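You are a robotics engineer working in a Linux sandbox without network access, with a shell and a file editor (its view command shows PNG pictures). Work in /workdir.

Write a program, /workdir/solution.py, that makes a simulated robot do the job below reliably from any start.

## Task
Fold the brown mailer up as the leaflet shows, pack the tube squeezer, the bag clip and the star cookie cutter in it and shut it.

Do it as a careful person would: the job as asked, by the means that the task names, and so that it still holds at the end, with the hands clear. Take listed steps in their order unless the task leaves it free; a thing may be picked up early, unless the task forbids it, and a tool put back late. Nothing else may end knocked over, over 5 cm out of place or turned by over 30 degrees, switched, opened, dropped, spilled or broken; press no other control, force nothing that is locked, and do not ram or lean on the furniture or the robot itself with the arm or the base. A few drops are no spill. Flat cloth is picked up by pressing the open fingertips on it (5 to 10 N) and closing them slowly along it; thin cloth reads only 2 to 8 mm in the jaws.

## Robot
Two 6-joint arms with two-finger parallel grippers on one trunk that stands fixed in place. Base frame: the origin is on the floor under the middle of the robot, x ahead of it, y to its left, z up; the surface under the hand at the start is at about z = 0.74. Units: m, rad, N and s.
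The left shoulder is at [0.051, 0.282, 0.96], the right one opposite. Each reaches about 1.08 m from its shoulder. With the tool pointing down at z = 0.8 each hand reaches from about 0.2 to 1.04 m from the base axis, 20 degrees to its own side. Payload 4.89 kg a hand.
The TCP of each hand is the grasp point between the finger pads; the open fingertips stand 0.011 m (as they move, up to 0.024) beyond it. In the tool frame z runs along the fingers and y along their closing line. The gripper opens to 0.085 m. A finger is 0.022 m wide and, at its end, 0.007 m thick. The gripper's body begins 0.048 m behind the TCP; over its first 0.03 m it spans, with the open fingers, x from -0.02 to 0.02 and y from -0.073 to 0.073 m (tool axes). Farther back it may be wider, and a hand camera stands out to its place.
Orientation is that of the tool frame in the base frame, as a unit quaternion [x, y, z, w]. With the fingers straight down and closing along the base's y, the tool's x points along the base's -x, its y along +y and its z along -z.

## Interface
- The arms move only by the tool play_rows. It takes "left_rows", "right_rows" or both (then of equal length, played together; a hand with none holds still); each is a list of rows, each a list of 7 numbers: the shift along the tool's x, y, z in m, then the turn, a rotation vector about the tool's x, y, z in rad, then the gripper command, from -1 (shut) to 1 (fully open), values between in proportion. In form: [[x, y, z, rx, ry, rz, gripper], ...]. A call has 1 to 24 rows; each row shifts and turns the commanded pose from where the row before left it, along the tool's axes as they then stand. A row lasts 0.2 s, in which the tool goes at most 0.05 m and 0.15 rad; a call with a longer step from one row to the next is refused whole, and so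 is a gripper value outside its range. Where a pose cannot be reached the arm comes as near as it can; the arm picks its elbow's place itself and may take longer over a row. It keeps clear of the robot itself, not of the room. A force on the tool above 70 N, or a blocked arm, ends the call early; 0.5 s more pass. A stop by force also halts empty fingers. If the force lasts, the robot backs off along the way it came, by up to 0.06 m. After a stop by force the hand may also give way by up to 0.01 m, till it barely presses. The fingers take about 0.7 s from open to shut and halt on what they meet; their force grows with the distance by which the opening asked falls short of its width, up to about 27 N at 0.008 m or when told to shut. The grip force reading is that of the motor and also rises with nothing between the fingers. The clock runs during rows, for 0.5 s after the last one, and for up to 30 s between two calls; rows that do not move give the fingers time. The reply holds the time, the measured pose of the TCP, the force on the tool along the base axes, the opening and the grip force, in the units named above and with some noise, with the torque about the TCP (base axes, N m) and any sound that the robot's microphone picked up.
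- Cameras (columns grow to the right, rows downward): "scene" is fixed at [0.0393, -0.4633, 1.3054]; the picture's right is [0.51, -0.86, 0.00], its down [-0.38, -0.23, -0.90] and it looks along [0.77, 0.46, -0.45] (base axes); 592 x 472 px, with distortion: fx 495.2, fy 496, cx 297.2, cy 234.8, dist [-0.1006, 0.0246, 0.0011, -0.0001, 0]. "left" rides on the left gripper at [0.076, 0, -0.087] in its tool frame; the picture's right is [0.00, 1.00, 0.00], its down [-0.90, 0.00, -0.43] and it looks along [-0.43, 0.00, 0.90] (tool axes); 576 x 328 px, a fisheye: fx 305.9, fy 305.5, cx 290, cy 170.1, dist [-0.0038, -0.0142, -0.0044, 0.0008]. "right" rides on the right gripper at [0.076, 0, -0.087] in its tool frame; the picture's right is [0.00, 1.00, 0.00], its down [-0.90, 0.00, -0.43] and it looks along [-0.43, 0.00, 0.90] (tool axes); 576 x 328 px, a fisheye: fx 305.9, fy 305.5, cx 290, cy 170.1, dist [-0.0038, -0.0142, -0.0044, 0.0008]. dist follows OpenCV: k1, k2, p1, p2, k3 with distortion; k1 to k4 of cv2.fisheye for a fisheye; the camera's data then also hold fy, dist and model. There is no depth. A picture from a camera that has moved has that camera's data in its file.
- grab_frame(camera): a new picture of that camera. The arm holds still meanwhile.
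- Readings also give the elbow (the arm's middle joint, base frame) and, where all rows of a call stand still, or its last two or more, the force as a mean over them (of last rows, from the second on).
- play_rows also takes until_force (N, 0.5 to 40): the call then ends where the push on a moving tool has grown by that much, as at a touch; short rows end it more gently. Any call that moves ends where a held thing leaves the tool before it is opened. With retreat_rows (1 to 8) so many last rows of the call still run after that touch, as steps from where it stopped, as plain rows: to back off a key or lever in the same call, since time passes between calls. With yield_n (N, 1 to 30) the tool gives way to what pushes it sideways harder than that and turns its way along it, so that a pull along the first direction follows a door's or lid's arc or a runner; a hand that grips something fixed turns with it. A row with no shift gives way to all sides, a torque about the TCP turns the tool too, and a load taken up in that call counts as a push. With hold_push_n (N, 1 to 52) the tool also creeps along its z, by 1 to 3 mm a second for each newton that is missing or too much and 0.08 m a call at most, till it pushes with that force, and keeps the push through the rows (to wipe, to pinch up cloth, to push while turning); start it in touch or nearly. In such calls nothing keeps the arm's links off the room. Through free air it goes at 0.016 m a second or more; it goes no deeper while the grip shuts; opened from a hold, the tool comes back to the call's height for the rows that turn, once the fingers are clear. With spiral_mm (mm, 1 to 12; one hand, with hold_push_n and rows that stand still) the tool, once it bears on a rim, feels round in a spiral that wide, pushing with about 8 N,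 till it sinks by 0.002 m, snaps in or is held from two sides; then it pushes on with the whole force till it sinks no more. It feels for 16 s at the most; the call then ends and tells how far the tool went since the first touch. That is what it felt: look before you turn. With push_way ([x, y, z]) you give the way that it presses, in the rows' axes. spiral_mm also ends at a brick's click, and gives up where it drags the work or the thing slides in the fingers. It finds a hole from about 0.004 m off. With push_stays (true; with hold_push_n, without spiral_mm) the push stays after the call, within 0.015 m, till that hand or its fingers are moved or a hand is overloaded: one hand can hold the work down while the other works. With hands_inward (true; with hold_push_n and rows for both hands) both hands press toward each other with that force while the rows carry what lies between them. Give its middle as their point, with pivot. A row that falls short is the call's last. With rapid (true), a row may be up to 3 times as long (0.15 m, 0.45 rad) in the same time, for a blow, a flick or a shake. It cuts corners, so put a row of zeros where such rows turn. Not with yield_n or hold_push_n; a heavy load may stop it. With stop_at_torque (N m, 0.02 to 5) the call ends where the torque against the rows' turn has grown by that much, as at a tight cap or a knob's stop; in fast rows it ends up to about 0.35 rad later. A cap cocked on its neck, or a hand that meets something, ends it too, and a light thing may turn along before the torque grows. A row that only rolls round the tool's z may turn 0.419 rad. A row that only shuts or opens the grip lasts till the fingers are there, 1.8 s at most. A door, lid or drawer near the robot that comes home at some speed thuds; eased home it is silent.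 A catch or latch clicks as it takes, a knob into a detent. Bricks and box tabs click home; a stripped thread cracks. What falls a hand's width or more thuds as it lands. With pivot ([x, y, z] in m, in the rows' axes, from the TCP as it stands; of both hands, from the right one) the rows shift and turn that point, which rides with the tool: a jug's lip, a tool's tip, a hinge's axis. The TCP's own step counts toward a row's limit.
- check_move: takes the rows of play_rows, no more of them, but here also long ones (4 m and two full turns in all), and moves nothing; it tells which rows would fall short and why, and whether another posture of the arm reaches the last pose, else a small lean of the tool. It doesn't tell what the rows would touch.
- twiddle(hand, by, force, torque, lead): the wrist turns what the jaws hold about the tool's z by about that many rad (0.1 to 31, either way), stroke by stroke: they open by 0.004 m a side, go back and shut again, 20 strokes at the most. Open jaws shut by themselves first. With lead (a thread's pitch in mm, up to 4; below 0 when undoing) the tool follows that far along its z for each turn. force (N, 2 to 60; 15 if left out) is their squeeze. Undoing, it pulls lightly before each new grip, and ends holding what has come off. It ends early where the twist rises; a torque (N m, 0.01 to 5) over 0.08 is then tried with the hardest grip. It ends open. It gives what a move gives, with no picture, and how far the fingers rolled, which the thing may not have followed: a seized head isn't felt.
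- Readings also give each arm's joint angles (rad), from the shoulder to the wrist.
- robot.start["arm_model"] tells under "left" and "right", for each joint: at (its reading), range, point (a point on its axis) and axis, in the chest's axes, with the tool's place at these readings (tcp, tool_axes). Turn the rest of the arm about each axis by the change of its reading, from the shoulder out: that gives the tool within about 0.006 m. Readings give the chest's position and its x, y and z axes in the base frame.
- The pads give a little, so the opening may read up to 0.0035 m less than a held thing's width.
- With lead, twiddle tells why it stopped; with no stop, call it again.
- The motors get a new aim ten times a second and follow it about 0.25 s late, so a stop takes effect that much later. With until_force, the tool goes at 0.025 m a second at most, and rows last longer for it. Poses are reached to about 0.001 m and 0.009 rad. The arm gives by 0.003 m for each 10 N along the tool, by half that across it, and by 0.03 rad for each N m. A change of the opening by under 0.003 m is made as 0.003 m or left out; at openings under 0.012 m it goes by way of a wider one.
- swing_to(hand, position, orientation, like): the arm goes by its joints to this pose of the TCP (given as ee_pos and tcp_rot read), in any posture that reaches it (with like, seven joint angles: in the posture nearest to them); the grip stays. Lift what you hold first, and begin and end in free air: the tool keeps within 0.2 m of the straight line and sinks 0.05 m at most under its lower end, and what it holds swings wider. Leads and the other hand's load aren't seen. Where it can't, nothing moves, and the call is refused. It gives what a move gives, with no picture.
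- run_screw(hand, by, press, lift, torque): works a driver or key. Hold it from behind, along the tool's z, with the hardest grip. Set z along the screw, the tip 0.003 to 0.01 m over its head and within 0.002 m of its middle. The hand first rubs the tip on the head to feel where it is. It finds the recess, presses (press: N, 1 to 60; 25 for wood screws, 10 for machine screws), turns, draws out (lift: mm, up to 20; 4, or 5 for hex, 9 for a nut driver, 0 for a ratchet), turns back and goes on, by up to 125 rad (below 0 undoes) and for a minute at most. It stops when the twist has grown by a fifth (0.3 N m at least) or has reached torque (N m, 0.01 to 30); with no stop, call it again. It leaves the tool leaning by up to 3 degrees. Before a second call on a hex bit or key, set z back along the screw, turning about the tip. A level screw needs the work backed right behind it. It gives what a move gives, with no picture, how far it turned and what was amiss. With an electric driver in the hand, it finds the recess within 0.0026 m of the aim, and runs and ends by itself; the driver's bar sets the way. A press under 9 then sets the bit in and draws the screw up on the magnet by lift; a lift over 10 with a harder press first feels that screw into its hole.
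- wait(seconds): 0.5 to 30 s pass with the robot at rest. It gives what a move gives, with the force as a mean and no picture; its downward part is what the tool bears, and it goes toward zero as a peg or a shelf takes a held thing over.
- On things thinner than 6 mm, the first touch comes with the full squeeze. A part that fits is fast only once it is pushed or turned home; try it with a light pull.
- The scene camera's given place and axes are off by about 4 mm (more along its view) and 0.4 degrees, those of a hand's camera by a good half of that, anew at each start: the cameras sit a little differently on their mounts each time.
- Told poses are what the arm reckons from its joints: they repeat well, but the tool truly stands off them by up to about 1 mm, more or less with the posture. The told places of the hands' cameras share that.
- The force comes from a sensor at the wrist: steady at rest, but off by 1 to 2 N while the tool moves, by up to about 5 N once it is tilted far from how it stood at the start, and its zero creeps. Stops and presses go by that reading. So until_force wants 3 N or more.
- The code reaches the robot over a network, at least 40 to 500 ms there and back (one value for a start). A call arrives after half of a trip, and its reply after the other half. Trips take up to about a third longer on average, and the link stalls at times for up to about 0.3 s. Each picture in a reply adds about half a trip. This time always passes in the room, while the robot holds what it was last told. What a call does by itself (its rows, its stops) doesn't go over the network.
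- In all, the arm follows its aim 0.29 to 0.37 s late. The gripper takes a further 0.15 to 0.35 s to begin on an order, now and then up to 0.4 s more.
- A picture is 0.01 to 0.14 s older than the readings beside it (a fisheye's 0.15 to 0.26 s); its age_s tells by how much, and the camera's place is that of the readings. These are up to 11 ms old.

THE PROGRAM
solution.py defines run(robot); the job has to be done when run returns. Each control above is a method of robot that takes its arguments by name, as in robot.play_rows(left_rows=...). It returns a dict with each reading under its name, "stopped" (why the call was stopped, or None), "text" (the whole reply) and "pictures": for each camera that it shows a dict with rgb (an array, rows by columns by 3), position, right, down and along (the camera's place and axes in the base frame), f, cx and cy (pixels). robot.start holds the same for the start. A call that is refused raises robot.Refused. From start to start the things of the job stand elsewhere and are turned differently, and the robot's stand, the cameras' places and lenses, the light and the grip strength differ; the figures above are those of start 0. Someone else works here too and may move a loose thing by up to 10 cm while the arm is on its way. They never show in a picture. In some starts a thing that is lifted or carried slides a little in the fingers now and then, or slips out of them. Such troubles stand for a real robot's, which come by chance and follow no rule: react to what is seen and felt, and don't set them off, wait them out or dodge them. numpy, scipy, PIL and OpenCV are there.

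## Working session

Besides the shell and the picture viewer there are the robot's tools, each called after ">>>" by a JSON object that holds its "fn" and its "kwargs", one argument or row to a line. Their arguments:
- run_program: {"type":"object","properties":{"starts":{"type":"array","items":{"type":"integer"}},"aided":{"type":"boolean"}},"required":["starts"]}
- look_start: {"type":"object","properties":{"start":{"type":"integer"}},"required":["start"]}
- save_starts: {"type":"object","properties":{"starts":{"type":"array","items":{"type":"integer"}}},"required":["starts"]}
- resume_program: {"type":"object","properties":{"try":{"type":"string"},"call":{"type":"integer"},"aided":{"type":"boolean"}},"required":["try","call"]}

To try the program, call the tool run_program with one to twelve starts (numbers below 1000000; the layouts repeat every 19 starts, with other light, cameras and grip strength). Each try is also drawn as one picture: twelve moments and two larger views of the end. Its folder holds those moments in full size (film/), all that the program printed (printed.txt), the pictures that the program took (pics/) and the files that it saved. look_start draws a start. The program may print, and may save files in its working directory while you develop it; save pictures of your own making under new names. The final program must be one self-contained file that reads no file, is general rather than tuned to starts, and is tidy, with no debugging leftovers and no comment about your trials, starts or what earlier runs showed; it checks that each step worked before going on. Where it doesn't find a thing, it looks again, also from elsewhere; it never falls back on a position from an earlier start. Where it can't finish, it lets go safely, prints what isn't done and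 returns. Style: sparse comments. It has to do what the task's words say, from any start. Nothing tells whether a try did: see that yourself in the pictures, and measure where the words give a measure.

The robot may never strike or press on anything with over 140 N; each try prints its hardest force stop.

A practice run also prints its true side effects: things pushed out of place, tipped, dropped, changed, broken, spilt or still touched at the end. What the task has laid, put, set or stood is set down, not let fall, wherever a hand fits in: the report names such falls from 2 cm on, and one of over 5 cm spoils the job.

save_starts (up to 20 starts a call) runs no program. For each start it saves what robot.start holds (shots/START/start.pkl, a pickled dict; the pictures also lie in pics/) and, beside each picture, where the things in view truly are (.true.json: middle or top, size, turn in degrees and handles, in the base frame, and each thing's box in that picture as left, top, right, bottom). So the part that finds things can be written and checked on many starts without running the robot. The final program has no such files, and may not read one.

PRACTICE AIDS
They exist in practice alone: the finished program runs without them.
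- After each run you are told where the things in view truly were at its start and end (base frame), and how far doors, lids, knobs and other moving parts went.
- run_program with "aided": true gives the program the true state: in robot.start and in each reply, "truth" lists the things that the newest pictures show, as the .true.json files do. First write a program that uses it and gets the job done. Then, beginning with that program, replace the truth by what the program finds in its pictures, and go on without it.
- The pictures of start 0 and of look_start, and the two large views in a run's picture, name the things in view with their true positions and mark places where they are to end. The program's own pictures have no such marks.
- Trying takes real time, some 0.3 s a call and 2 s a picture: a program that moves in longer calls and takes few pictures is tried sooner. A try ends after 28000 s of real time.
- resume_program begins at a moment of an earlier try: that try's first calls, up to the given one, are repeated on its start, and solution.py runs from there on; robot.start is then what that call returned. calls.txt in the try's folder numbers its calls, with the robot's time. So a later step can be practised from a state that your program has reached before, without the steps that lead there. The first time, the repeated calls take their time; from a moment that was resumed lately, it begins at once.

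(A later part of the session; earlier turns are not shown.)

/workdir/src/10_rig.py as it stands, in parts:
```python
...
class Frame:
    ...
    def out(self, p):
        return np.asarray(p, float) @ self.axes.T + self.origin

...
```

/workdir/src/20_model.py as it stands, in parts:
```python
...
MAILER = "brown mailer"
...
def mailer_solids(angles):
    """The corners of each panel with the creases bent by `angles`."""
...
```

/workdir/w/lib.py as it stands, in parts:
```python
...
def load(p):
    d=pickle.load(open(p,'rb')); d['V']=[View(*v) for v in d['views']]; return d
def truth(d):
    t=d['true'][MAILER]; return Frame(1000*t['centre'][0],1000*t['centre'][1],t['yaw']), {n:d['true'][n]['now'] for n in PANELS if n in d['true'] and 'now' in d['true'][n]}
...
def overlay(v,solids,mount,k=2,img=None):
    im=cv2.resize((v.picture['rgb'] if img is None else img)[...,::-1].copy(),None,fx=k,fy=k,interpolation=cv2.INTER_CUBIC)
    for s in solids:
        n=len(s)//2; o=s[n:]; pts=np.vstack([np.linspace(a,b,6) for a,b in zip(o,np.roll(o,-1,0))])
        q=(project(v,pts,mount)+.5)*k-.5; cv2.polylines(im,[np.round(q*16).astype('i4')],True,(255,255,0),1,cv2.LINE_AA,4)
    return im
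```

```bash
cd /workdir; cat src/40_fold.py src/80_debug.py; cat w/lib.py w/t3.py w/res.py w/tail.sh
```

```text
class Crease:
    """A level fold line through `point`, whose panel lies flat along `out` and bows by `bow` when it is lifted."""

    def __init__(self, point, out, length, bow=0):
        self.point, self.out, self.length, self.bow = vec(*point), vec(*out), length, bow

    def along(self, deg):
        return cos(deg) * self.out + sin(deg) * EZ

    def edge(self, deg):
        return self.point + self.length * self.along(deg)

    def pusher(self, corner, tilt, width):
        """The pose that puts the lower edge of the fingers' inward side at `corner`."""
        outward = self.along(-tilt)
        return corner + 11 * outward, aim(-self.along(90 - tilt), outward), width

    def behind(self, edge, deg, tilt, depth, width):
        """Fingers behind a panel that ends at `edge` and points along `deg`, reaching `depth` past that end."""
        corner = edge - CARD / 2 * self.along(deg + 90) - depth * self.along(max(deg, 90 - tilt))
        return self.pusher(corner, tilt, width)


LID = Crease((0, 51.5, 64.3), EY, 99.7)


def outward(hand):
    """The mailer's side that a hand works on."""
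    return -SIDE[hand] * EX


def press(arms, hand, point, axes, push):
    """Presses on a point with shut fingers."""
    arms.move({hand: [(point + 90 * EZ, axes, 0), (point + 6 * EZ, axes, 0)]}, free=True)
    arms.shift(hand, (0.25 * push[2] - 5) * EZ, step=4)
    return bear(arms, hand, push)


def bear(arms, hand, push):
    """Moves a hand that is in touch till it pushes with the force `push`; tells whether it does."""
    for _ in range(5):
        missing = push + arms.force(hand)
        if np.abs(missing).max() < 4.5:
            break
        arms.shift(hand, np.clip(0.35 * missing, -5, 5), step=3)
    return abs(missing[2]) < 10


def prise(arms, hand, crease, width, arm, ajar):
    """Bends a flat panel's last `arm` mm up by friction on its edge, far enough for them to stay ajar."""
    def at(r, z):
        return crease.pusher(crease.point * (1, 1, 0) + r * crease.out + z * EZ, 0, width)

    def lifted(deg):
        edge = crease.point + (crease.length - arm) * crease.out + (arm + r - crease.length) * crease.along(deg)
        return crease.behind(edge, deg, 0, -z, width)

    r, z = crease.length + 8, 0.5
    arms.move({hand: [at(r, 70), at(r, 5)]}, free=True)
    zero = arms.force(hand)
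    while z > -3.5 and (arms.force(hand) - zero)[2] < 1.8:
        z -= 0.7
        arms.move({hand: at(r, z)})
    r, felt = crease.length + 2, 0
    while felt < 9:
        r -= np.clip((10.5 - felt) / 3.5, 0.6, 1.5)
        if r < crease.length - 10:
            arms.move({hand: at(crease.length + 8, 5)}, step=10)
            return
        arms.move({hand: at(r, z)}, step=2)
        felt = (arms.force(hand) - zero) @ crease.out
    found = (arms.tip(hand) - crease.point) @ crease.out - 11 - crease.length
    r -= found
    crease.point += found * crease.out
    arms.move({hand: [lifted(deg) for deg in ajar * np.linspace(0, 1, 21)[1:] ** 1.5]})
    arms.wait(2)
    arms.move({hand: [lifted(0.8 * ajar), at(r + 10, 0.6 * arm * sin(ajar)), at(r + 10, 5)]}, step=10)


def scoop(arms, hand, crease, width, tilts, depth, top):
    """Gets under a panel that is ajar and lifts it to `top`. Returns the fingers' pose for each of its angles."""
    def pose(deg):
        edge = crease.point + (crease.length - crease.bow) * crease.along(deg)
        tilt = np.interp(deg, *tilts) * np.clip((crease.length * sin(min(deg, 90)) - 15) / 14, 0, 1)
        return crease.behind(edge, deg, tilt, np.interp(deg + tilt, [55, 85], [10, depth]), width)

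    begin = np.degrees(15 / crease.length)
    arms.move({hand: pose(begin)}, step=4)
    angles = [*(begin + (30 - begin) * np.linspace(0, 1, 15)[1:] ** 2), *range(33, 52, 3), *range(55, top + 1, 5)]
    arms.move({hand: [pose(deg) for deg in angles]})
    return pose


def raise_front(arms):
    front = Crease((0, -51.5, 1.5), -EY, 62.5, 0.7)
    prise(arms, "right", front, OPEN, 62.5, 36)
    pose = scoop(arms, "right", front, OPEN, ([90, 150], [30, 12]), 12, 150)
    arms.wait(7)
    arms.move({"right": [pose(deg) for deg in np.linspace(150, 64, 9)]}, rest=0)
    arms.shift("right", vec(0, -30, 40), rest=0)


def lift_lid(arms):
    """Lifts the lid and the back wall off the table, so that a wing can be gripped."""
    back = Crease((0, 51.5, 1.5), EY, 219.5, 3)
    prise(arms, "left", back, 76, 156.7, 30)
    pose = scoop(arms, "left", back, 76, ([0], [36]), 22, 80)
    arms.wait(4)
    arms.move({"left": [pose(deg) for deg in np.linspace(80, 40, 8)]}, rest=0)
    arms.shift("left", 60 * EY, free=True)


def raise_back(arms, back, lid):
    """Steers the lid by its wing, which overbends the back wall and bends the lid back out of the way."""
    def wing(back, lid, width, away=0, above=0):
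        way = LID.along(back + lid)
        axes = aim(-cos(15) * way + sin(15) * EX, -EX)
        return vec(-106, 51.5, 1.5 + above) + 62.8 * LID.along(back) + 50 * way - away * axes[:, 2], axes, width

    first = max(back, 38), back + lid - max(back, 38)
    arms.move({"left": [wing(*first, OPEN, 110, 90), wing(*first, OPEN, 110), wing(*first, OPEN)]}, step=25, free=True)
    arms.move({"left": wing(*first, 0)}, rest=4)
    last = first
    if arms.opening("left") > 1.2:
        knots = [first] + [k for k in ((60, -12), (100, -45), (130, -68), (150, -80)) if k[0] > first[0] + 10]
        arms.move({"left": [wing(*k, 0) for a, b in zip(knots, knots[1:]) for k in np.linspace(a, b, 6)[1:]]}, step=12)
        arms.wait(7)
        last = 88, -46
        arms.move({"left": [wing(*k, 0) for k in np.linspace(knots[-1], last, 7)]}, step=15)
    arms.move({"left": [wing(*last, 50), wing(*last, 50, 90)]}, free=True)


def carry(arms, to):
    """Slides the tray to a place by its front wall."""
    now, axes = arms.frame, down(-EX)
    arms.move({"right": [(vec(0, -56, 130), axes, 40), (vec(0, -56, 34), axes, 40)]}, step=30, rest=0, free=True)
    arms.move({"right": (vec(0, -53, 32), axes, 0)}, rest=4)
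    if arms.opening("right") > 1.2:
        ends = (*now.origin[:2], now.yaw), (*to.origin[:2], now.yaw + wrap(to.yaw - now.yaw))
        places = [Frame(*place) for place in np.linspace(*ends, 10)]
        arms.move({"right": [(now.into(p.out((0, -51.5, 32))), now.axes.T @ p.axes @ axes, 0) for p in places]}, step=20)
        arms.frame = to
    arms.move({"right": (vec(0, -54, 34), axes, 36)}, rest=3)


def turn_ear(arms, hand, end):
    """Overbends the ear of the front (`end` = -1) or back (1) wall, so that it springs back to square."""
    out = outward(hand)

    def pose(deg, clear=0, radius=36, z=22):
        along, normal = cos(deg) * out - sin(deg) * end * EY, sin(deg) * out + cos(deg) * end * EY
        gap = CARD / 2 + np.abs(normal) @ (11, 7.5, 0) + clear
        axes = turn(EX, np.interp(deg, [0, 40], [0, 18]) * (end > 0)) @ down(out, np.interp(deg, [40, 90], [30, 12]))
        return 90 * out + vec(0, 51.5 * end, z) + radius * along + gap * normal, axes, 0

    arms.move({hand: [pose(0, 27, 85, 120), pose(0, 27, 85)]}, rest=0)
    arms.move({hand: pose(0, 27)}, step=25, free=True)
    arms.move({hand: [pose(deg) for deg in range(0, 161, 10)]}, step=12)
    arms.wait(5)
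    arms.move({hand: [pose(deg) for deg in range(150, 69, -20)] + [pose(70, 60)]}, step=20, free=True)


def stroke_ear(arms, hand, end):
    """Draws a wall upright by the top of its ear."""
    out = outward(hand)

    def pose(y, z):
        return 91 * out + vec(0, y * end, z), down(out, 5), 0

    arms.move({hand: [pose(25, 95), pose(44, 70)]}, free=True)
    arms.move({hand: [pose(44, 60.5), pose(24, 58)]}, step=5)
    arms.shift(hand, 35 * EZ, free=True)


def raise_side(arms, hand):
    """Lifts a side panel against the ears and bends its inner wall over them."""
    out = outward(hand)
    side = Crease(93.4 * out + 1.5 * EZ, out, 129.6, 4.5)

    def over(deg):
        edge = side.point + 63 * EZ + 66.7 * side.along(deg)
        return side.behind(edge, deg, np.interp(deg, [90, 170], [32, 10]), 20, 60)

    prise(arms, hand, side, 60, 64, 50)
    pose = scoop(arms, hand, side, 60, ([0], [32]), 20, 90)
    arms.move({hand: [over(deg) for deg in range(100, 181, 10)]})
    arms.wait(4)
    arms.move({hand: [over(deg) for deg in (160, 140, 120)] + [pose(deg) for deg in (85, 70)]}, step=25, rest=0)
    arms.shift(hand, 50 * out + 20 * EZ, free=True)


def roll_side(arms, hand, wall, fold):
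    """Squeezes the side's two walls together between the fingers and presses the tab home with the palm."""
    out = outward(hand)
    side = Crease(93.4 * out + 1.5 * EZ, out, 63)

    def pose(wall, fold, clear=0):
        lean = np.interp(fold, [90, 180], [40, 0])
        across, normal = side.along(-lean), side.along(wall + fold - 90)
        tip = side.edge(wall) + 6.7 * side.along(wall + min(fold - 20, 90))
        tip += np.interp(fold, [100, 180], [30, 46]) * side.along(wall + fold)
        tip += (CARD / 2 + 7.5 * max(across @ normal, 0) + clear) * normal
        width = (94.9 - tip @ out) / cos(lean) if wall >= 90 else 52
        axes = turn(np.cross(EZ, out), lean) @ down(-EY, 36)
        return tip + width / 2 * across + 6.5 * side.along(90 - lean) + 20 * EY, axes, width

    upright = max(90, fold + 5)
    arms.move({hand: [pose(wall, fold, 70), pose(wall, fold, 10)]}, step=25, free=True)
    knots = [*np.linspace((wall, fold), (90, upright), 6)[1:], *np.linspace((90, upright), (90, 180), 10)[1:]]
    arms.heard = ""
    if arms.move({hand: [pose(*k) for k in knots]}, step=10, until_force=26):
        arms.shift(hand, 90 * EZ, step=15, free=True)
        return False
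    point, axes, _ = pose(90, 180)
    arms.move({hand: (point, axes, 8)}, rest=3)
    arms.shift(hand, -12 * EZ, step=3)
    while arms.force(hand)[2] < (30 if "click" in arms.heard else 58) and arms.pose(hand)[0][2] > -20:
        arms.shift(hand, -3 * EZ, step=2)
    arms.move({hand: (vec(*point[:2], 20), axes, 30)}, step=5, rest=3)
    arms.shift(hand, 90 * EZ, free=True)
    return "click" in arms.heard


def fold_wing(arms, hand, lid):
    """Overbends a wing of the lid that rises at `lid`, so that it springs back to a little past square."""
    out, up, inward = outward(hand), LID.along(lid), LID.along(lid + 90)

    def along(deg):
        return cos(deg) * out + sin(deg) * inward

    def pose(deg, clear=0, give=10):
        tilt = np.interp(deg, [0, 60, 160], [58, 35, 12])
        edge = LID.point + 82.2 * out + 31 * up + 44 * along(deg) + give * cos(deg) * inward
        depth = np.interp(deg + tilt, [60, 110], [18, 11])
        corner = edge + CARD / 2 * along(deg - 90) - depth * along(max(deg, 90 - tilt))
        return corner + (11 + clear) * along(-tilt), aim(-cos(25) * along(90 - tilt) - sin(25) * up, along(-tilt)), 0

    point, axes, _ = pose(0, 12, 0)
    arms.move({hand: [(point + way, axes, 0) for way in (50 * out + 70 * EZ, 40 * out, 0)]}, step=25, free=True)
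    arms.move({hand: [pose(deg) for deg in np.linspace(0, 166, 18)]}, step=10)
    arms.wait(5)
    arms.move({hand: [pose(deg) for deg in range(160, 79, -20)] + [pose(80, 50)]}, step=20, free=True)


def fold_flap(arms, lid, flap):
    """Grips the tuck flap and bends it over, so that it stays at some 65 degrees."""
    def pose(deg, width, radius=27):
        return LID.edge(lid) + radius * LID.along(deg) - 20 * EX, aim(-LID.along(deg), -EX), width

    first = max(82, lid + flap)
    point = pose(lid + flap, 0)[0] + np.interp(first - lid - flap, [0, 36], [0, 12]) * LID.along(first - 90)
    axes = pose(first, 0)[1]
    arms.move({"left": [(point + way, axes, 64) for way in (vec(-130, 0, 30), -80 * EX, 0)]}, step=25, free=True)
    arms.move({"left": pose(first, 0)}, rest=4, step=5)
    last = first
    if arms.opening("left") > 1.2:
        arms.move({"left": [pose(deg, 0) for deg in np.linspace(first, 160, 9)]}, step=10)
        arms.wait(4)
        last = 115
        arms.move({"left": [pose(deg, 0) for deg in np.linspace(160, last, 9)]}, step=15)
    arms.move({"left": [pose(last, 40), pose(last, 40, 75)]}, free=True)


def lower_lid(arms, lid, flap):
    """Swings the lid down astride its corner: the near finger tucks the flap in, the far one bears on the lid."""
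    axes = down(-EX)

    def pose(lid, flap, clear=0, above=0):
        near = LID.edge(lid) + 33 * LID.along(lid + flap) + (CARD / 2 + clear) * LID.along(lid + flap - 90)
        near += np.interp(lid + flap, [160, 180], [7, 0]) * EY
        width = 60
        if lid > 110:
            far = LID.point[1] + (near[2] - LID.point[2] + 1.5 / cos(lid)) * cos(lid) / sin(lid)
            width = np.clip(far - near[1], 20, 60)
        return near + vec(15, width / 2, above), axes, width

    course = (70, 76), (90, 84), (110, 96), (125, 108), (140, 113), (149, 113)
    knots = [(lid, flap + 3)] + [k for k in course if k[0] > lid + 10]
    arms.move({"left": [pose(*knots[0], 14, 34), pose(*knots[0], 14)]}, step=25, free=True)
    arms.move({"left": [pose(*k) for a, b in zip(knots, knots[1:]) for k in np.linspace(a, b, 5)[1:]]}, step=8)
    ends = (-40, 18, 78), (-48, 17, 73), (-57, 16, 70), (-57, 16, 62)
    arms.move({"left": [(vec(15, (near + far) / 2, z), axes, far - near) for near, far, z in ends]}, step=3)
    arms.wait(2)
    arms.shift("left", 60 * EZ, step=15, free=True)


# ---- debug layer (not in the final program) ----
import pickle, sys, time, traceback
np.set_printoptions(precision=1, suppress=True, linewidth=220)
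TRUE, SHOWN, NOW, CALLS = {}, {}, [0], [0]
_LOG = open('log.txt', 'w', buffering=1)
def log(*a): print(*a, file=_LOG)
_N = {'front wall': 'front', 'back wall': 'back', 'lid': 'lid', 'tuck flap': 'flap'}
for _h in HANDS:
    _N.update({f'{_h} {a}': f'{_h} {b}' for a, b in (('front ear', 'front ear'), ('back ear', 'back ear'), ('lid wing', 'wing'), ('outer wall', 'outer'), ('wall top', 'top'), ('inner wall', 'inner'))})
def _short(n): return ''.join(w[0] for w in n.split()) if ' ' in n else n
def _note(r):
    for t in r.get('truth', []):
        n = t['name'].replace('brown mailer ', ''); TRUE[_N.get(n, n)] = dict(t, at=NOW[0])
def _true(n):
    t = TRUE.get(n); return t and Frame(1000 * t['centre'][0], 1000 * t['centre'][1], t['yaw'])
def _who():
    f, o = sys._getframe(2), []
    while f and len(o) < 2:
        n = f.f_code.co_name
        if n not in ('move', 'shift', 'wait', 'take', '_move', 'until', '<lambda>', 'step', 'w'): o.append(n if o else f'{n}:{f.f_lineno}')
        f = f.f_back
    return '<'.join(o)
class _Robot:
    def __init__(s, r): s.r = r; s.start = r.start; s.Refused = r.Refused; _note(r.start); s.aided = 'truth' in r.start
    def __getattr__(s, n):
        def call(**k):
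            CALLS[0] += 1; r = getattr(s.r, n)(**k); NOW[0] = r.get('time_s', NOW[0]); _note(r)
            if n != 'grab_frame':
                ex = [l[:170] for l in r['text'].split('\n') if l and not l.startswith(('time_s', 'left_', 'right_', 'chest', 'left joints', 'right joints', 'head pan', 'picture', 'camera', 'stops so far'))]
                if ex: log('  NOTE', CALLS[0], ex)
            return r
        return call
_move0 = Arms.move
def _move(a, paths, **k):
    why = _move0(a, paths, **k); o = f"{CALLS[0]} {NOW[0]:.0f}s {_who()}"
    for h in paths: o += f" {h[0]}{a.tip(h)} F{a.force(h).round().astype(int)} w{a.opening(h):.0f}"
    for h in HANDS:
        if h not in paths and a.tip(h)[2] < 70 and abs(a.force(h)[2] - SHOWN.get(h, 0)) > 5: SHOWN[h] = a.force(h)[2]; o += f" hold{a.force(h).round().astype(int)}"
    for n in PANELS:
        v = TRUE.get(n, {}).get('now')
        if v is not None and abs(v - SHOWN.get(n, 0)) > 1.5: SHOWN[n] = v; o += f" {_short(n)}={v:.0f}"
    for n in (MAILER, *THINGS):
        f = _true(n)
        if f and (n not in SHOWN or not f.near(SHOWN[n], 1.3, 1.5)): SHOWN[n] = f; o += f" {n.split()[-1]}@{f.origin[0]:.0f},{f.origin[1]:.0f},{f.yaw:.0f}"
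    log(o); return why
Arms.move = _move
def _wrap(name, after):
    f = getattr(Job, name)
    def w(j, *a, **k):
        r = f(j, *a, **k); after(j, r, *a, **k); return r
    setattr(Job, name, w)
_K = [0]
def _dump(j, views, tag, **k):
    _K[0] += 1
    pickle.dump(dict(views=[(v.hand, v.picture, v.balls, v.edge) for v in views], true=dict(TRUE), now=NOW[0], mounts=j.mounts, **k), open(f'v{_K[0]:03d}_{tag}.pkl', 'wb')); return f'v{_K[0]:03d}'
def _err(f, n):
    t = _true(n)
    return f"err{t.into(f.origin)[:2]}{wrap(f.yaw - t.yaw, REPEAT.get(n, 360) if n != STAR else 36):.1f}" if t else ''
_fm, _MISS = Job.fit_mailer, []
def _fit_mailer(j, *a, **k):
    r = _fm(j, *a, **k); _MISS.append(round(float(r[0]), 3)); return r
Job.fit_mailer = _fit_mailer
_loc = Job.locate
def _locate(j, views, outcomes, anywhere):
    tag = _dump(j, views, 'box', outcomes=outcomes, place=j.place and (*j.place.origin[:2], j.place.yaw), angles=dict(j.angles), loose=set(j.loose))
    _MISS.clear(); t0 = time.process_time(); ok = _loc(j, views, outcomes, anywhere)
    o = f"LOOK {CALLS[0]} {tag} {'ok' if ok else 'BAD'}{' any' * anywhere} miss{_MISS} cpu{time.process_time() - t0:.1f}"
    if j.place: o += f" at{j.place.origin[:2]}{j.place.yaw:.1f} {_err(j.place, MAILER)}"
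    for n in sorted(n for n in j.loose if 'ear' not in n or n in outcomes[0]): o += f" {_short(n)}={j.angles[n]:.0f}" + (f"/{TRUE[n]['now']:.0f}" + '?' * (TRUE[n]['at'] != NOW[0]) if n in TRUE else '')
    log(o)
    if j.arms.robot.aided and not anywhere: j.arms.robot.grab_frame(camera='scene')
    _save(j); return ok
Job.locate = _locate
def _save(j):
    d = {k: v for k, v in j.__dict__.items() if k != 'arms'}
    fr = lambda v: ('F', *v.origin[:2], v.yaw) if isinstance(v, Frame) else {k: fr(x) for k, x in v.items()} if isinstance(v, dict) else v.tolist() if isinstance(v, np.ndarray) else float(v) if isinstance(v, np.floating) else v
    with open('states.txt', 'a') as f: print(CALLS[0], repr(fr(d)).replace('np.float64', '').replace('np.float32', ''), file=f)
def _spot(j, ok, thing, views, low=0):
    tag = _dump(j, views, 'thing', thing=thing, low=low); f = j.things.get(thing)
    log(f"SPOT {CALLS[0]} {tag} {thing} {'ok' if ok else 'BAD'}" + (f" at{f.origin[:2]}{f.yaw:.0f} {_err(f, thing)}" if f else '')); _save(j)
_wrap('spot', _spot)
_wrap('calibrate', lambda j, r: log('CAL', j.mounts, _err(j.place, MAILER)))
_wrap('take_stock', lambda j, r: log('EDGE', j.edge))
_fit0 = fit
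def fit(views, what, model, guess, doubt, *a, **k):
    r = _fit0(views, what, model, guess, doubt, *a, **k)
    if len(guess) == 15 and len(views) == 6: _dump(type('J', (), {'mounts': None}), views, 'cal', guess=guess); log('  calmiss', round(float(r[1]), 3))
    elif what != MAILER: log('  miss', round(float(r[1]), 2))
    return r
_run = run
def _restore(j, d):
    fr = lambda v: Frame(*v[1:]) if isinstance(v, tuple) and v[0] == 'F' else {k: fr(x) for k, x in v.items()} if isinstance(v, dict) else np.array(v) if isinstance(v, list) else v
    j.__dict__.update(fr(d))
    if j.holder:
        p, R = j.arms.goal[j.holder]; j.arms.goal[j.holder] = p - 12 * EZ, R
def run(robot):
    r = _Robot(robot)
    try:
        if 'RESUME' in globals():
            CALLS[0] = RESUME[0]; j = Job(r); _restore(j, RESUME[1]); r.grab_frame(camera='scene')
            try: RESUME[2](j)
            except Failed as e: print('Failed', e); j.let_go()
        else: _run(r)
    except Exception: traceback.print_exc(file=_LOG); print(traceback.format_exc()[-600:])
    print('end', CALLS[0], NOW[0])
import pickle, sys, numpy as np, cv2
src=''.join(open(f'/workdir/src/{n}.py').read() for n in ('10_rig','20_model','30_sight','40_fold','70_job'))
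exec(src, globals())
np.set_printoptions(precision=2, suppress=True, linewidth=200)
_N = {}
def load(p):
    d=pickle.load(open(p,'rb')); d['V']=[View(*v) for v in d['views']]; return d
def truth(d):
    t=d['true'][MAILER]; return Frame(1000*t['centre'][0],1000*t['centre'][1],t['yaw']), {n:d['true'][n]['now'] for n in PANELS if n in d['true'] and 'now' in d['true'][n]}
def project(v,pts,mount):
    g=v.cast([pts],mount)[0]; g=np.c_[g,np.zeros(len(g))]
    x,y,z=((g-v.eye)@v.axes).T; p=v.picture; off=np.hypot(x,y)+1e-9; sl=np.arctan2(off,z); sc=sl*np.polyval([*p['dist'][::-1],1],sl**2)/off
    return np.c_[p['cx']+p['f']*sc*x,p['cy']+p['fy']*sc*y]
def overlay(v,solids,mount,k=2,img=None):
    im=cv2.resize((v.picture['rgb'] if img is None else img)[...,::-1].copy(),None,fx=k,fy=k,interpolation=cv2.INTER_CUBIC)
    for s in solids:
        n=len(s)//2; o=s[n:]; pts=np.vstack([np.linspace(a,b,6) for a,b in zip(o,np.roll(o,-1,0))])
        q=(project(v,pts,mount)+.5)*k-.5; cv2.polylines(im,[np.round(q*16).astype('i4')],True,(255,255,0),1,cv2.LINE_AA,4)
    return im
from lib import *
d=load(sys.argv[1]); f,a=truth(d); out=[]
for v in d['V']:
    S=[f.out(s) for s in mailer_solids(a)]
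    m=(np.dstack([v.masks[MAILER]*v.known[MAILER],v.masks[MAILER]*v.known[MAILER],1-v.known[MAILER]*(1-v.masks[MAILER])])*255).astype('u1')
    out.append(np.hstack([overlay(v,[],d['mounts'][v.hand],1.5),overlay(v,S,d['mounts'][v.hand],1.5,m)]))
cv2.imwrite('/workdir/w/a.png',np.vstack(out))
import sys
run,call=sys.argv[1],int(sys.argv[2]); body=sys.stdin.read()
st=[l for l in open(f'/workdir/runs/{run}/states.txt') if int(l.split()[0])<=call][-1].split(' ',1)[1].strip()
open('/workdir/w/x.py','w').write(f"\n\ndef _go(j):\n    a = j.arms\n"+''.join('    '+l+'\n' for l in body.splitlines())+f"RESUME=({call},{st},_go)\n")
#!/bin/bash
# tail.sh RUN PATTERN N : from the first line matching PATTERN
sed -n "/$2/,\$p" /workdir/runs/$1/log.txt | grep -v 'travel:.*watch\|release\|press:\|bear:\|^  miss 0\|prise:\|changed by as much' | cut -c1-${4:-190} | head -${3:-40}
```

```bash
cd /workdir; grep -n "LOOK" runs/038_start13/log.txt | tail -14 | cut -c1-260; cd w; python3 t3.py ../runs/038_start13/v060_box.pkl
```

```text
326:LOOK 377 v049 ok miss[0.013, 0.012] cpu0.2 at[613.7 120.5]-90.6 err[-1.5  0.7]0.4 lw=97/99 lid=-44/-45 rw=98/99
344:LOOK 393 v053 ok miss[0.011, 0.011] cpu0.3 at[613.8 120.4]-90.5 err[-1.4  0.8]0.5 lw=97/99 lid=-44/-45 rw=97/99
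359:LOOK 406 v057 ok miss[0.014, 0.011] cpu0.4 at[614.  120.2]-90.4 err[-0.2  0.9]0.6 lw=96/99 lid=-44/-45 rw=94/99
366:LOOK 415 v058 ok miss[0.021, 0.14, 0.015] cpu0.6 at[614.9 121.8]-90.6 err[-0.8  0.9]0.4 flap=64/66 lw=94/99 lid=-41/-45 rw=97/99
373:LOOK 425 v059 ok miss[0.017, 0.014, 0.262, 0.011] cpu0.4 at[614.8 121.1]-90.8 err[-0.1  0.8]0.2 flap=100/92 lw=94/99 lid=86/88 rw=97/99
382:LOOK 437 v060 ok miss[0.023, 0.018, 0.02, 0.016] cpu0.2 at[615.1 121.7]-90.9 err[-0.7  1.1]0.1 flap=99/88 lw=94/99 lid=66/92 rw=97/99
389:LOOK 445 v061 ok miss[0.023, 0.011] cpu0.5 at[615.4 121.7]-90.7 err[-0.7  1.3]0.3 flap=99/88? lw=94/99 lid=84/92 rw=97/99
391:LOOK 448 v062 ok miss[0.023, 0.056, 0.271, 0.012] cpu0.3 at[615.4 122.1]-90.7 err[-1.1  1.4]0.3 flap=90/88? lw=94/99 lid=90/92 rw=97/99
399:LOOK 459 v063 ok miss[0.02, 0.022, 0.02, 0.017] cpu0.2 at[614.7 122.7]-91.1 err[-1.8  0.7]-0.1 flap=70/88? lw=94/99 lid=25/92 rw=97/99
406:LOOK 467 v064 BAD miss[0.261, 0.243] cpu0.5 at[614.7 122.7]-91.1 err[-1.8  0.7]-0.1 flap=70/88? lw=94/99 lid=25/92 rw=97/99
407:LOOK 468 v065 ok any miss[0.169, 0.058] cpu0.7 at[614.8 123.6]88.8 err[-2.6  0.8]179.8 flap=117/88? lw=94/99 lid=55/92 rw=97/99
416:LOOK 480 v066 ok miss[0.056, 0.048] cpu0.7 at[614.8 149.2]-50.5 err[ 1.1 -0.6]-179.5 flap=123/88? lw=94/99 lid=77/92 rw=97/99
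424:LOOK 491 v067 ok miss[0.023, 0.033] cpu0.7 at[607.  138.1]-58.9 err[ 0.1 -0. ]-179.9 flap=125/88? lw=94/99 lid=79/92 rw=96/99
432:LOOK 502 v068 ok miss[0.029, 0.022] cpu0.6 at[608.8 134.1]-67.9 err[ 1.1 -0.2]-178.9 flap=125/88? lw=94/99 lid=85/92 rw=96/99
```

View /workdir/w/a.png

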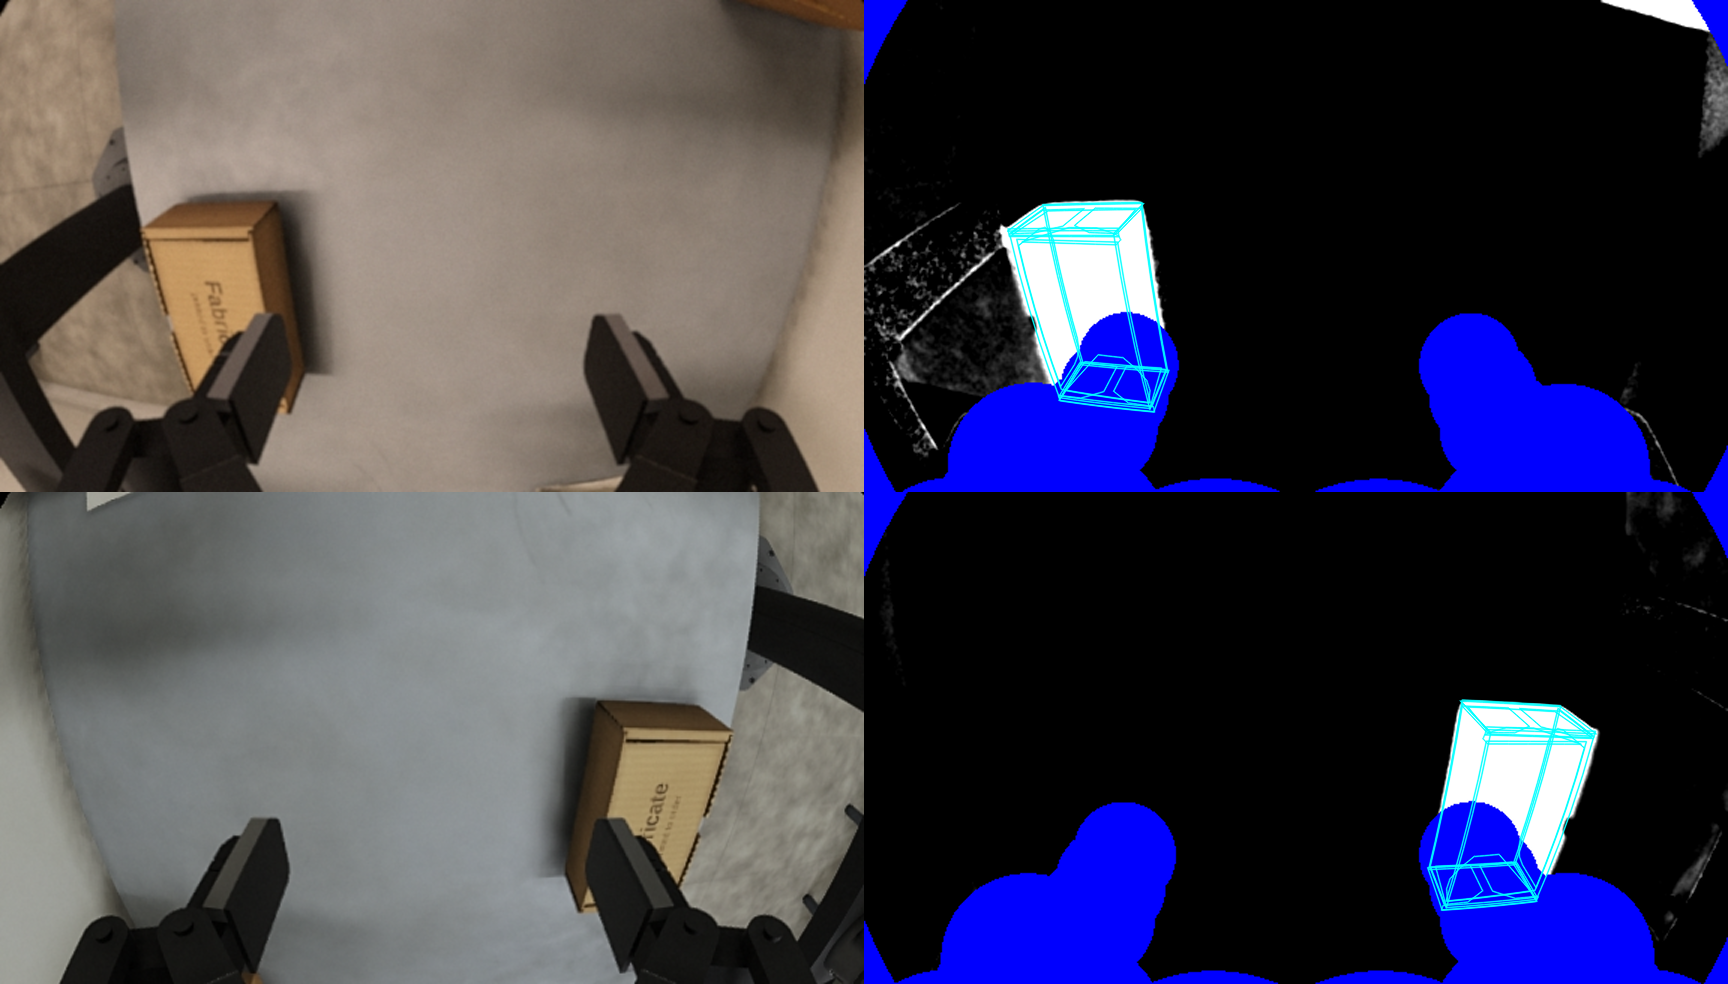

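```bash
cd /workdir; grep -n "LOOK\|SPOT\|calmiss\|EDGE" runs/038_start18/log.txt | cut -c1-200 | tail -22; ls runs/038_start18/*cal*; cd w; cat > t4.py <<'E'
from lib import *
d=load(sys.argv[1]); f,a=truth(d); out=[]
for v in d['V']:
    S=[f.out(s) for s in mailer_solids(a)]
    m=(np.dstack([v.masks[MAILER]*v.known[MAILER],v.masks[MAILER]*v.known[MAILER],1-v.known[MAILER]*(1-v.masks[MAILER])])*255).astype('u1')
    out.append(np.hstack([overlay(v,[],np.zeros(6),.8),overlay(v,S,np.zeros(6),.8,m)]))
cv2.imwrite('/workdir/w/a.png',np.hstack([np.vstack(out[:3]),np.vstack(out[3:])]))
E
python3 t4.py $(ls ../runs/038_start18/*cal* | head -1)
```

```text
3:LOOK 6 v001 ok any miss[0.097, 0.091] cpu1.0 at[735.2 138. ]49.6 err[-3.7 -3.4]0.6
5:SPOT 6 v002 tube squeezer ok at[ 710.  -168.7]1 err[-0.  -4.7]0.8
7:SPOT 6 v003 bag clip ok at[720.  433.2]13 err[1.5 2.5]1.5
9:SPOT 6 v004 star cookie cutter ok at[762.4 364.8]43 err[-2. -3.]-0.1
10:EDGE 508.0
13:SPOT 8 v005 tube squeezer ok at[ 709.9 -167.1]0 err[-0.1 -3.1]0.1
19:SPOT 13 v006 tube squeezer ok at[ 589.4 -335.5]-8 err[ 2.4 -5.5]-8.4
25:SPOT 18 v007 tube squeezer ok at[ 585.7 -333. ]-0 err[ 0.7 -3. ]-0.5
28:SPOT 20 v008 bag clip ok at[721. 434.]11 err[0.4 1.9]-0.5
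34:SPOT 25 v009 bag clip ok at[588.8 516.4]-1 err[-0.8  2.6]-1.1
41:SPOT 30 v010 bag clip ok at[587.4 517.7]-0 err[0.6 2.3]-0.4
44:SPOT 32 v011 star cookie cutter ok at[764.3 368.8]43 err[0.4 0.8]0.4
50:SPOT 37 v012 star cookie cutter ok at[710.9 521.5]36 err[2.9 0.5]0.1
56:SPOT 42 v013 star cookie cutter ok at[705.3 521.6]35 err[0.3 0.6]-0.6
58:LOOK 45 v014 ok miss[0.111, 0.108] cpu0.1 at[735.1 143. ]49.6 err[ 0.  -0.1]0.6
64:LOOK 54 v015 ok miss[0.114, 0.108] cpu0.1 at[665.4  96.8]-0.8 err[ 0.4 -0.2]0.2
66:LOOK 58 v016 ok miss[0.114, 0.108] cpu0.1 at[664.9  96.8]-0.8 err[-0.1 -0.2]0.2
70:  calmiss 0.089
72:LOOK 70 v018 ok miss[0.116, 0.11] cpu0.1 at[664.9  96.9]-0.8 err[-0.1 -0.1]0.2
76:  calmiss 0.09
78:LOOK 82 v020 ok miss[0.116, 0.11] cpu0.1 at[665.2  97. ]-0.8 err[ 0.2 -0. ]0.2
82:  calmiss 0.09
runs/038_start18/calls.txt
runs/038_start18/v017_cal.pkl
runs/038_start18/v019_cal.pkl
runs/038_start18/v021_cal.pklTraceback (most recent call last):
  File "/workdir/w/t4.py", line 2, in <module>
    d=load(sys.argv[1]); f,a=truth(d); out=[]
  File "/workdir/w/lib.py", line 7, in load
    d=pickle.load(open(p,'rb')); d['V']=[View(*v) for v in d['views']]; return d
_pickle.UnpicklingError: could not find MARK
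```

View /workdir/w/a.png

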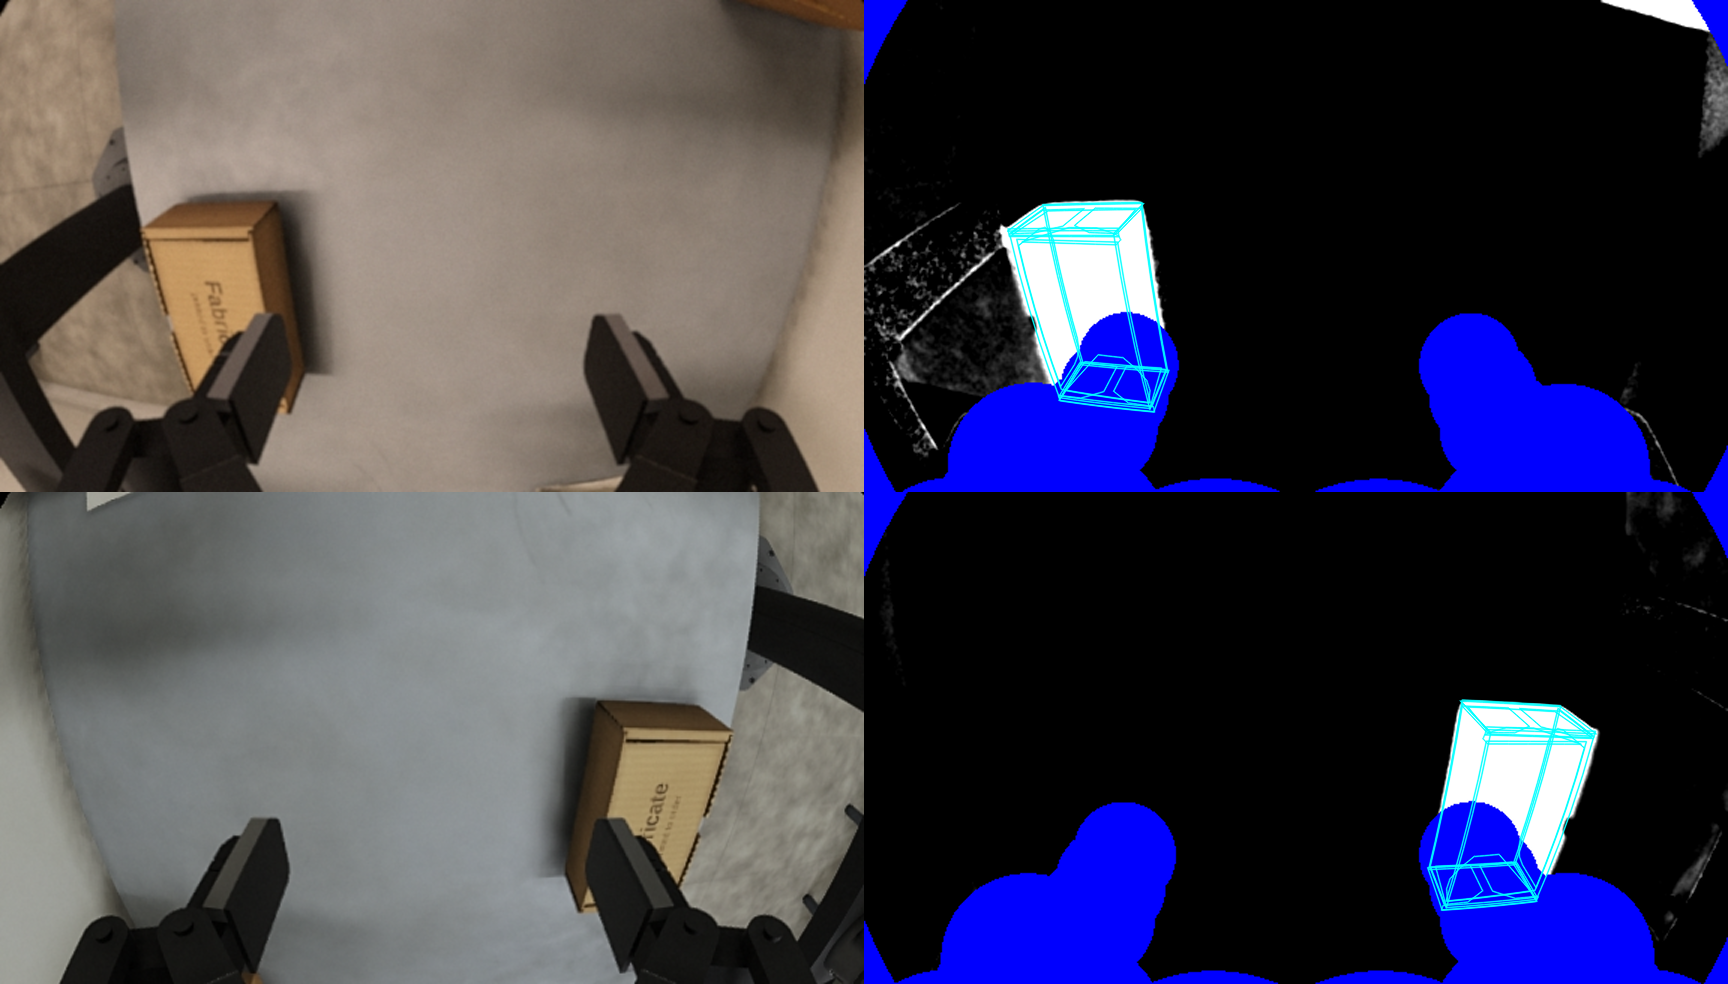

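```bash
cd /workdir; n=$(grep -n "push_aside" runs/038_start10/log.txt | head -1 | cut -d: -f1); tail -n +$((n-8)) runs/038_start10/log.txt | grep -v 'travel:.*watch\|release\|^  miss 0' | cut -c1-200 | head -70
```

```text
329 756s bring:899<put_in r[-2.7  0.7 19.3] F[0 0 0] w34 squeezer@521,113,-179
  NOTE 330 ["stopped in row 8 (right hand): the force on the tool changed by as much as was asked; the commanded pose now lies on the row's line, as far along as the tool got"]
330 759s set_down:911<bring r[-2.9  0.8  6.4] F[0 0 1] w34
331 761s set_down:912<bring r[-3.   0.6  5.7] F[0 0 0] w44
332 763s bring:902<put_in r[ -2.9   0.6 104.7] F[ 0 -1  0] w44
SPOT 333 v040 tube squeezer ok at[522.2 112.3]1 err[-1.2  0.7]0.5
334 768s travel:706<make_room l[566.3 420.3 260.1] F[ 0 -1  0] w85
335 770s travel:706<push_aside r[-27.7   2.5  30.3] F[0 0 0] w0
336 772s push_aside:1150<pack r[-27.4   2.4   6.6] F[0 0 0] w0
337 775s push_aside:1151<pack r[15.9  1.5  7.1] F[0 1 0] w0 squeezer@521,70,179
338 778s push_aside:1152<pack r[ 10.5   1.9 109.8] F[0 0 0] w60
SPOT 339 v041 tube squeezer ok at[522.3  69.6]-1 err[-1.3  0.4]-0.4
LOOK 342 v042 ok miss[0.011, 0.01] cpu0.5 at[519.9 120. ]-89.1 err[1.1 1.9]-0.1 lw=97/100 lid=-44/-44 rw=96/99
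344 788s travel:706<grasp l[  0.1  -1.1 108.9] F[ 0 -1  0] w42
SPOT 345 v043 bag clip ok at[488.9 519.6]1 err[ 0.9 -0.4]0.6
346 791s grasp:871<put_in l[-0.7  0.  28.2] F[ 0 -1  1] w42
347 793s grasp:872<put_in l[-0.7 -0.1  4.2] F[ 0 -1  1] w42
348 795s grasp:875<put_in l[-0.1  0.5  4.2] F[ 0 -1  1] w18
349 801s bring:895<put_in l[ 0.2  0.9 76.2] F[ 0 -1  0] w18 clip@522,140,1
SPOT 350 v044 bag clip ok at[525.3 140.2]-180 err[3.3 0.2]-0.8
351 805s bring:899<put_in l[-1.9  0.7 17.3] F[0 0 1] w18 clip@520,140,1
  NOTE 352 ["stopped in row 8 (left hand): the force on the tool changed by as much as was asked; the commanded pose now lies on the row's line, as far along as the tool got"]
352 807s set_down:911<bring l[-1.7  0.4  6.3] F[-1 -1  1] w18
353 809s set_down:912<bring l[-1.6  0.6  5.9] F[ 0 -1  1] w30
354 811s bring:902<put_in l[ -1.8   0.6 105.3] F[ 0 -1  0] w30
SPOT 355 v045 bag clip ok at[522.6 140.3]1 err[2.6 0.2]-0.2
356 816s travel:706<make_room r[ 564.3 -180.1  259.5] F[ 0  0 -1] w83
357 818s travel:706<push_aside l[ 7.3  2.7 29.3] F[1 0 1] w0
358 820s push_aside:1150<pack l[8.3 3.2 6.9] F[1 0 1] w0
359 823s push_aside:1151<pack l[-28.6   3.7   7.5] F[1 0 1] w0 clip@520,175,2
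360 825s push_aside:1152<pack l[-17.7   3.8 110.4] F[1 0 0] w60
SPOT 361 v046 bag clip ok at[522.2 175.9]2 err[2.2 0.8]0.0
LOOK 364 v047 ok miss[0.011, 0.011] cpu0.5 at[519.9 120. ]-89.1 err[1.1 1.8]-0.1 lw=96/100 lid=-44/-44 rw=96/99
366 836s travel:706<grasp l[  1.    1.3 111.5] F[0 0 1] w72
SPOT 367 v048 star cookie cutter ok at[609.1 516.1]-3 err[-0.2  3.2]0.5
368 838s grasp:871<put_in l[ 0.5 -0.3 29.1] F[0 0 2] w72
369 840s grasp:872<put_in l[-0.3 -0.7  4.8] F[0 0 1] w72
370 842s grasp:875<put_in l[-0.3 -0.4  4.2] F[0 0 1] w48 cutter@606,512,-110
371 848s bring:895<put_in l[ 1.2 -1.1 77.3] F[0 0 1] w48 cutter@522,121,-107
SPOT 372 v049 star cookie cutter ok at[526.7 120.9]2 err[-0.4  4.8]0.5
373 852s bring:899<put_in l[-1.7 -0.8 18.9] F[ 0 -1  2] w48 cutter@519,122,-107
  NOTE 374 ["stopped in row 7 (left hand): the force on the tool changed by as much as was asked; the commanded pose now lies on the row's line, as far along as the tool got"]
374 854s set_down:911<bring l[-1.8 -0.9  7.1] F[ 0 -1  2] w48
375 856s set_down:912<bring l[-1.7 -0.8  5.1] F[ 0 -1  1] w58 squeezer@521,65,-180
376 858s bring:902<put_in l[ -1.9  -0.6 105.2] F[-1 -1  1] w58 clip@520,177,3
SPOT 377 v050 star cookie cutter ok at[522.5 121.1]1 err[-0.2  3.7]0.4
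LOOK 380 v051 ok miss[0.011, 0.011] cpu0.2 at[519.8 120. ]-89.1 err[1.  1.8]-0.1 lw=97/100 lid=-44/-44 rw=96/99
382 868s travel:706<make_room r[ 565.8 -179.7  259.5] F[0 0 0] w83
383 872s travel:706<shut l[ -0.1  -9.8 110. ] F[0 0 0] w85
SPOT 384 v052 tube squeezer ok at[522.9  64.1]0 err[-1.9  0.9]0.0
SPOT 385 v053 bag clip ok at[523.  178.9]3 err[3.1 1.7]-0.2
SPOT 386 v054 star cookie cutter ok at[523.  121.4]2 err[-0.5  4. ]0.6
LOOK 389 v055 ok miss[0.012, 0.01] cpu0.4 at[519.9 119.9]-89.1 err[1.2 1.9]-0.1 lw=97/100 lid=-44/-44 rw=96/99
391 884s travel:706<make_room r[ 566.6 -235.8  259.1] F[0 0 0] w83
392 888s travel:706<grasp l[  0.1  -0.7 110.5] F[ 0 -1  1] w55
SPOT 393 v056 tube squeezer ok at[522.5  65.3]-0 err[-1.5 -0.3]-0.0
394 891s grasp:871<put_in l[ 2.1 -0.8 32.4] F[1 0 8] w61 lid=-50 mailer@519,148,-89 squeezer@522,91,-180 clip@521,204,3 cutter@520,149,-107
  NOTE 395 ["stopped in row 5 (left hand): the force on the tool changed by as much as was asked; the commanded pose now lies on the row's line, as far along as the tool got"]
395 893s grasp:872<put_in l[ 1.7 -1.1 21.9] F[ 0 -2  6] w59 lid=-54 rw=97 mailer@520,151,-90 clip@522,207,2 cutter@521,152,-107
396 895s grasp:879<put_in l[ 1.3 -0.3 23.2] F[ 0 -1  5] w62
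397 898s travel:706<grasp l[ -0.8   1.1 108.6] F[0 0 0] w56 lid=-44 squeezer@523,92,-180
SPOT 398 v057 tube squeezer ok at[524.1  92.1]1 err[-1.1 -0.1]0.7
399 901s travel:706<grasp l[  0.    0.5 110.3] F[0 0 1] w56
SPOT 400 v058 tube squeezer ok at[524.1  91.8]-0 err[-1.1  0.2]-0.1
401 904s grasp:871<put_in l[ 1.5 -1.9 32.2] F[ 2 -2  9] w62 lid=-51 mailer@521,178,-89 squeezer@524,119,-180 clip@522,235,3 cutter@522,179,-107
  NOTE 402 ["stopped in row 5 (left hand): the force on the tool changed by as much as was asked; the commanded pose now lies on the row's line, as far along as the tool got"]
402 905s grasp:872<put_in l[ 1.6 -1.5 22. ] F[ 0 -1  4] w58 lid=-54 mailer@522,181,-90 squeezer@524,121,179 clip@524,238,2 cutter@523,181,-107
403 907s grasp:879<put_in l[ 1.3 -0.9 23. ] F[-1 -1  5] w62
404 910s travel:706<grasp l[ -0.5   1.  109.2] F[ 0 -1  0] w57 lid=-44
SPOT 405 v059 tube squeezer ok at[526.1 121.9]-0 err[-1.1 -0.9]0.7
```

```bash
cd /workdir/w; python3 t4.py ../runs/038_start18/v017_cal.pkl
```

```text
(no output)
```

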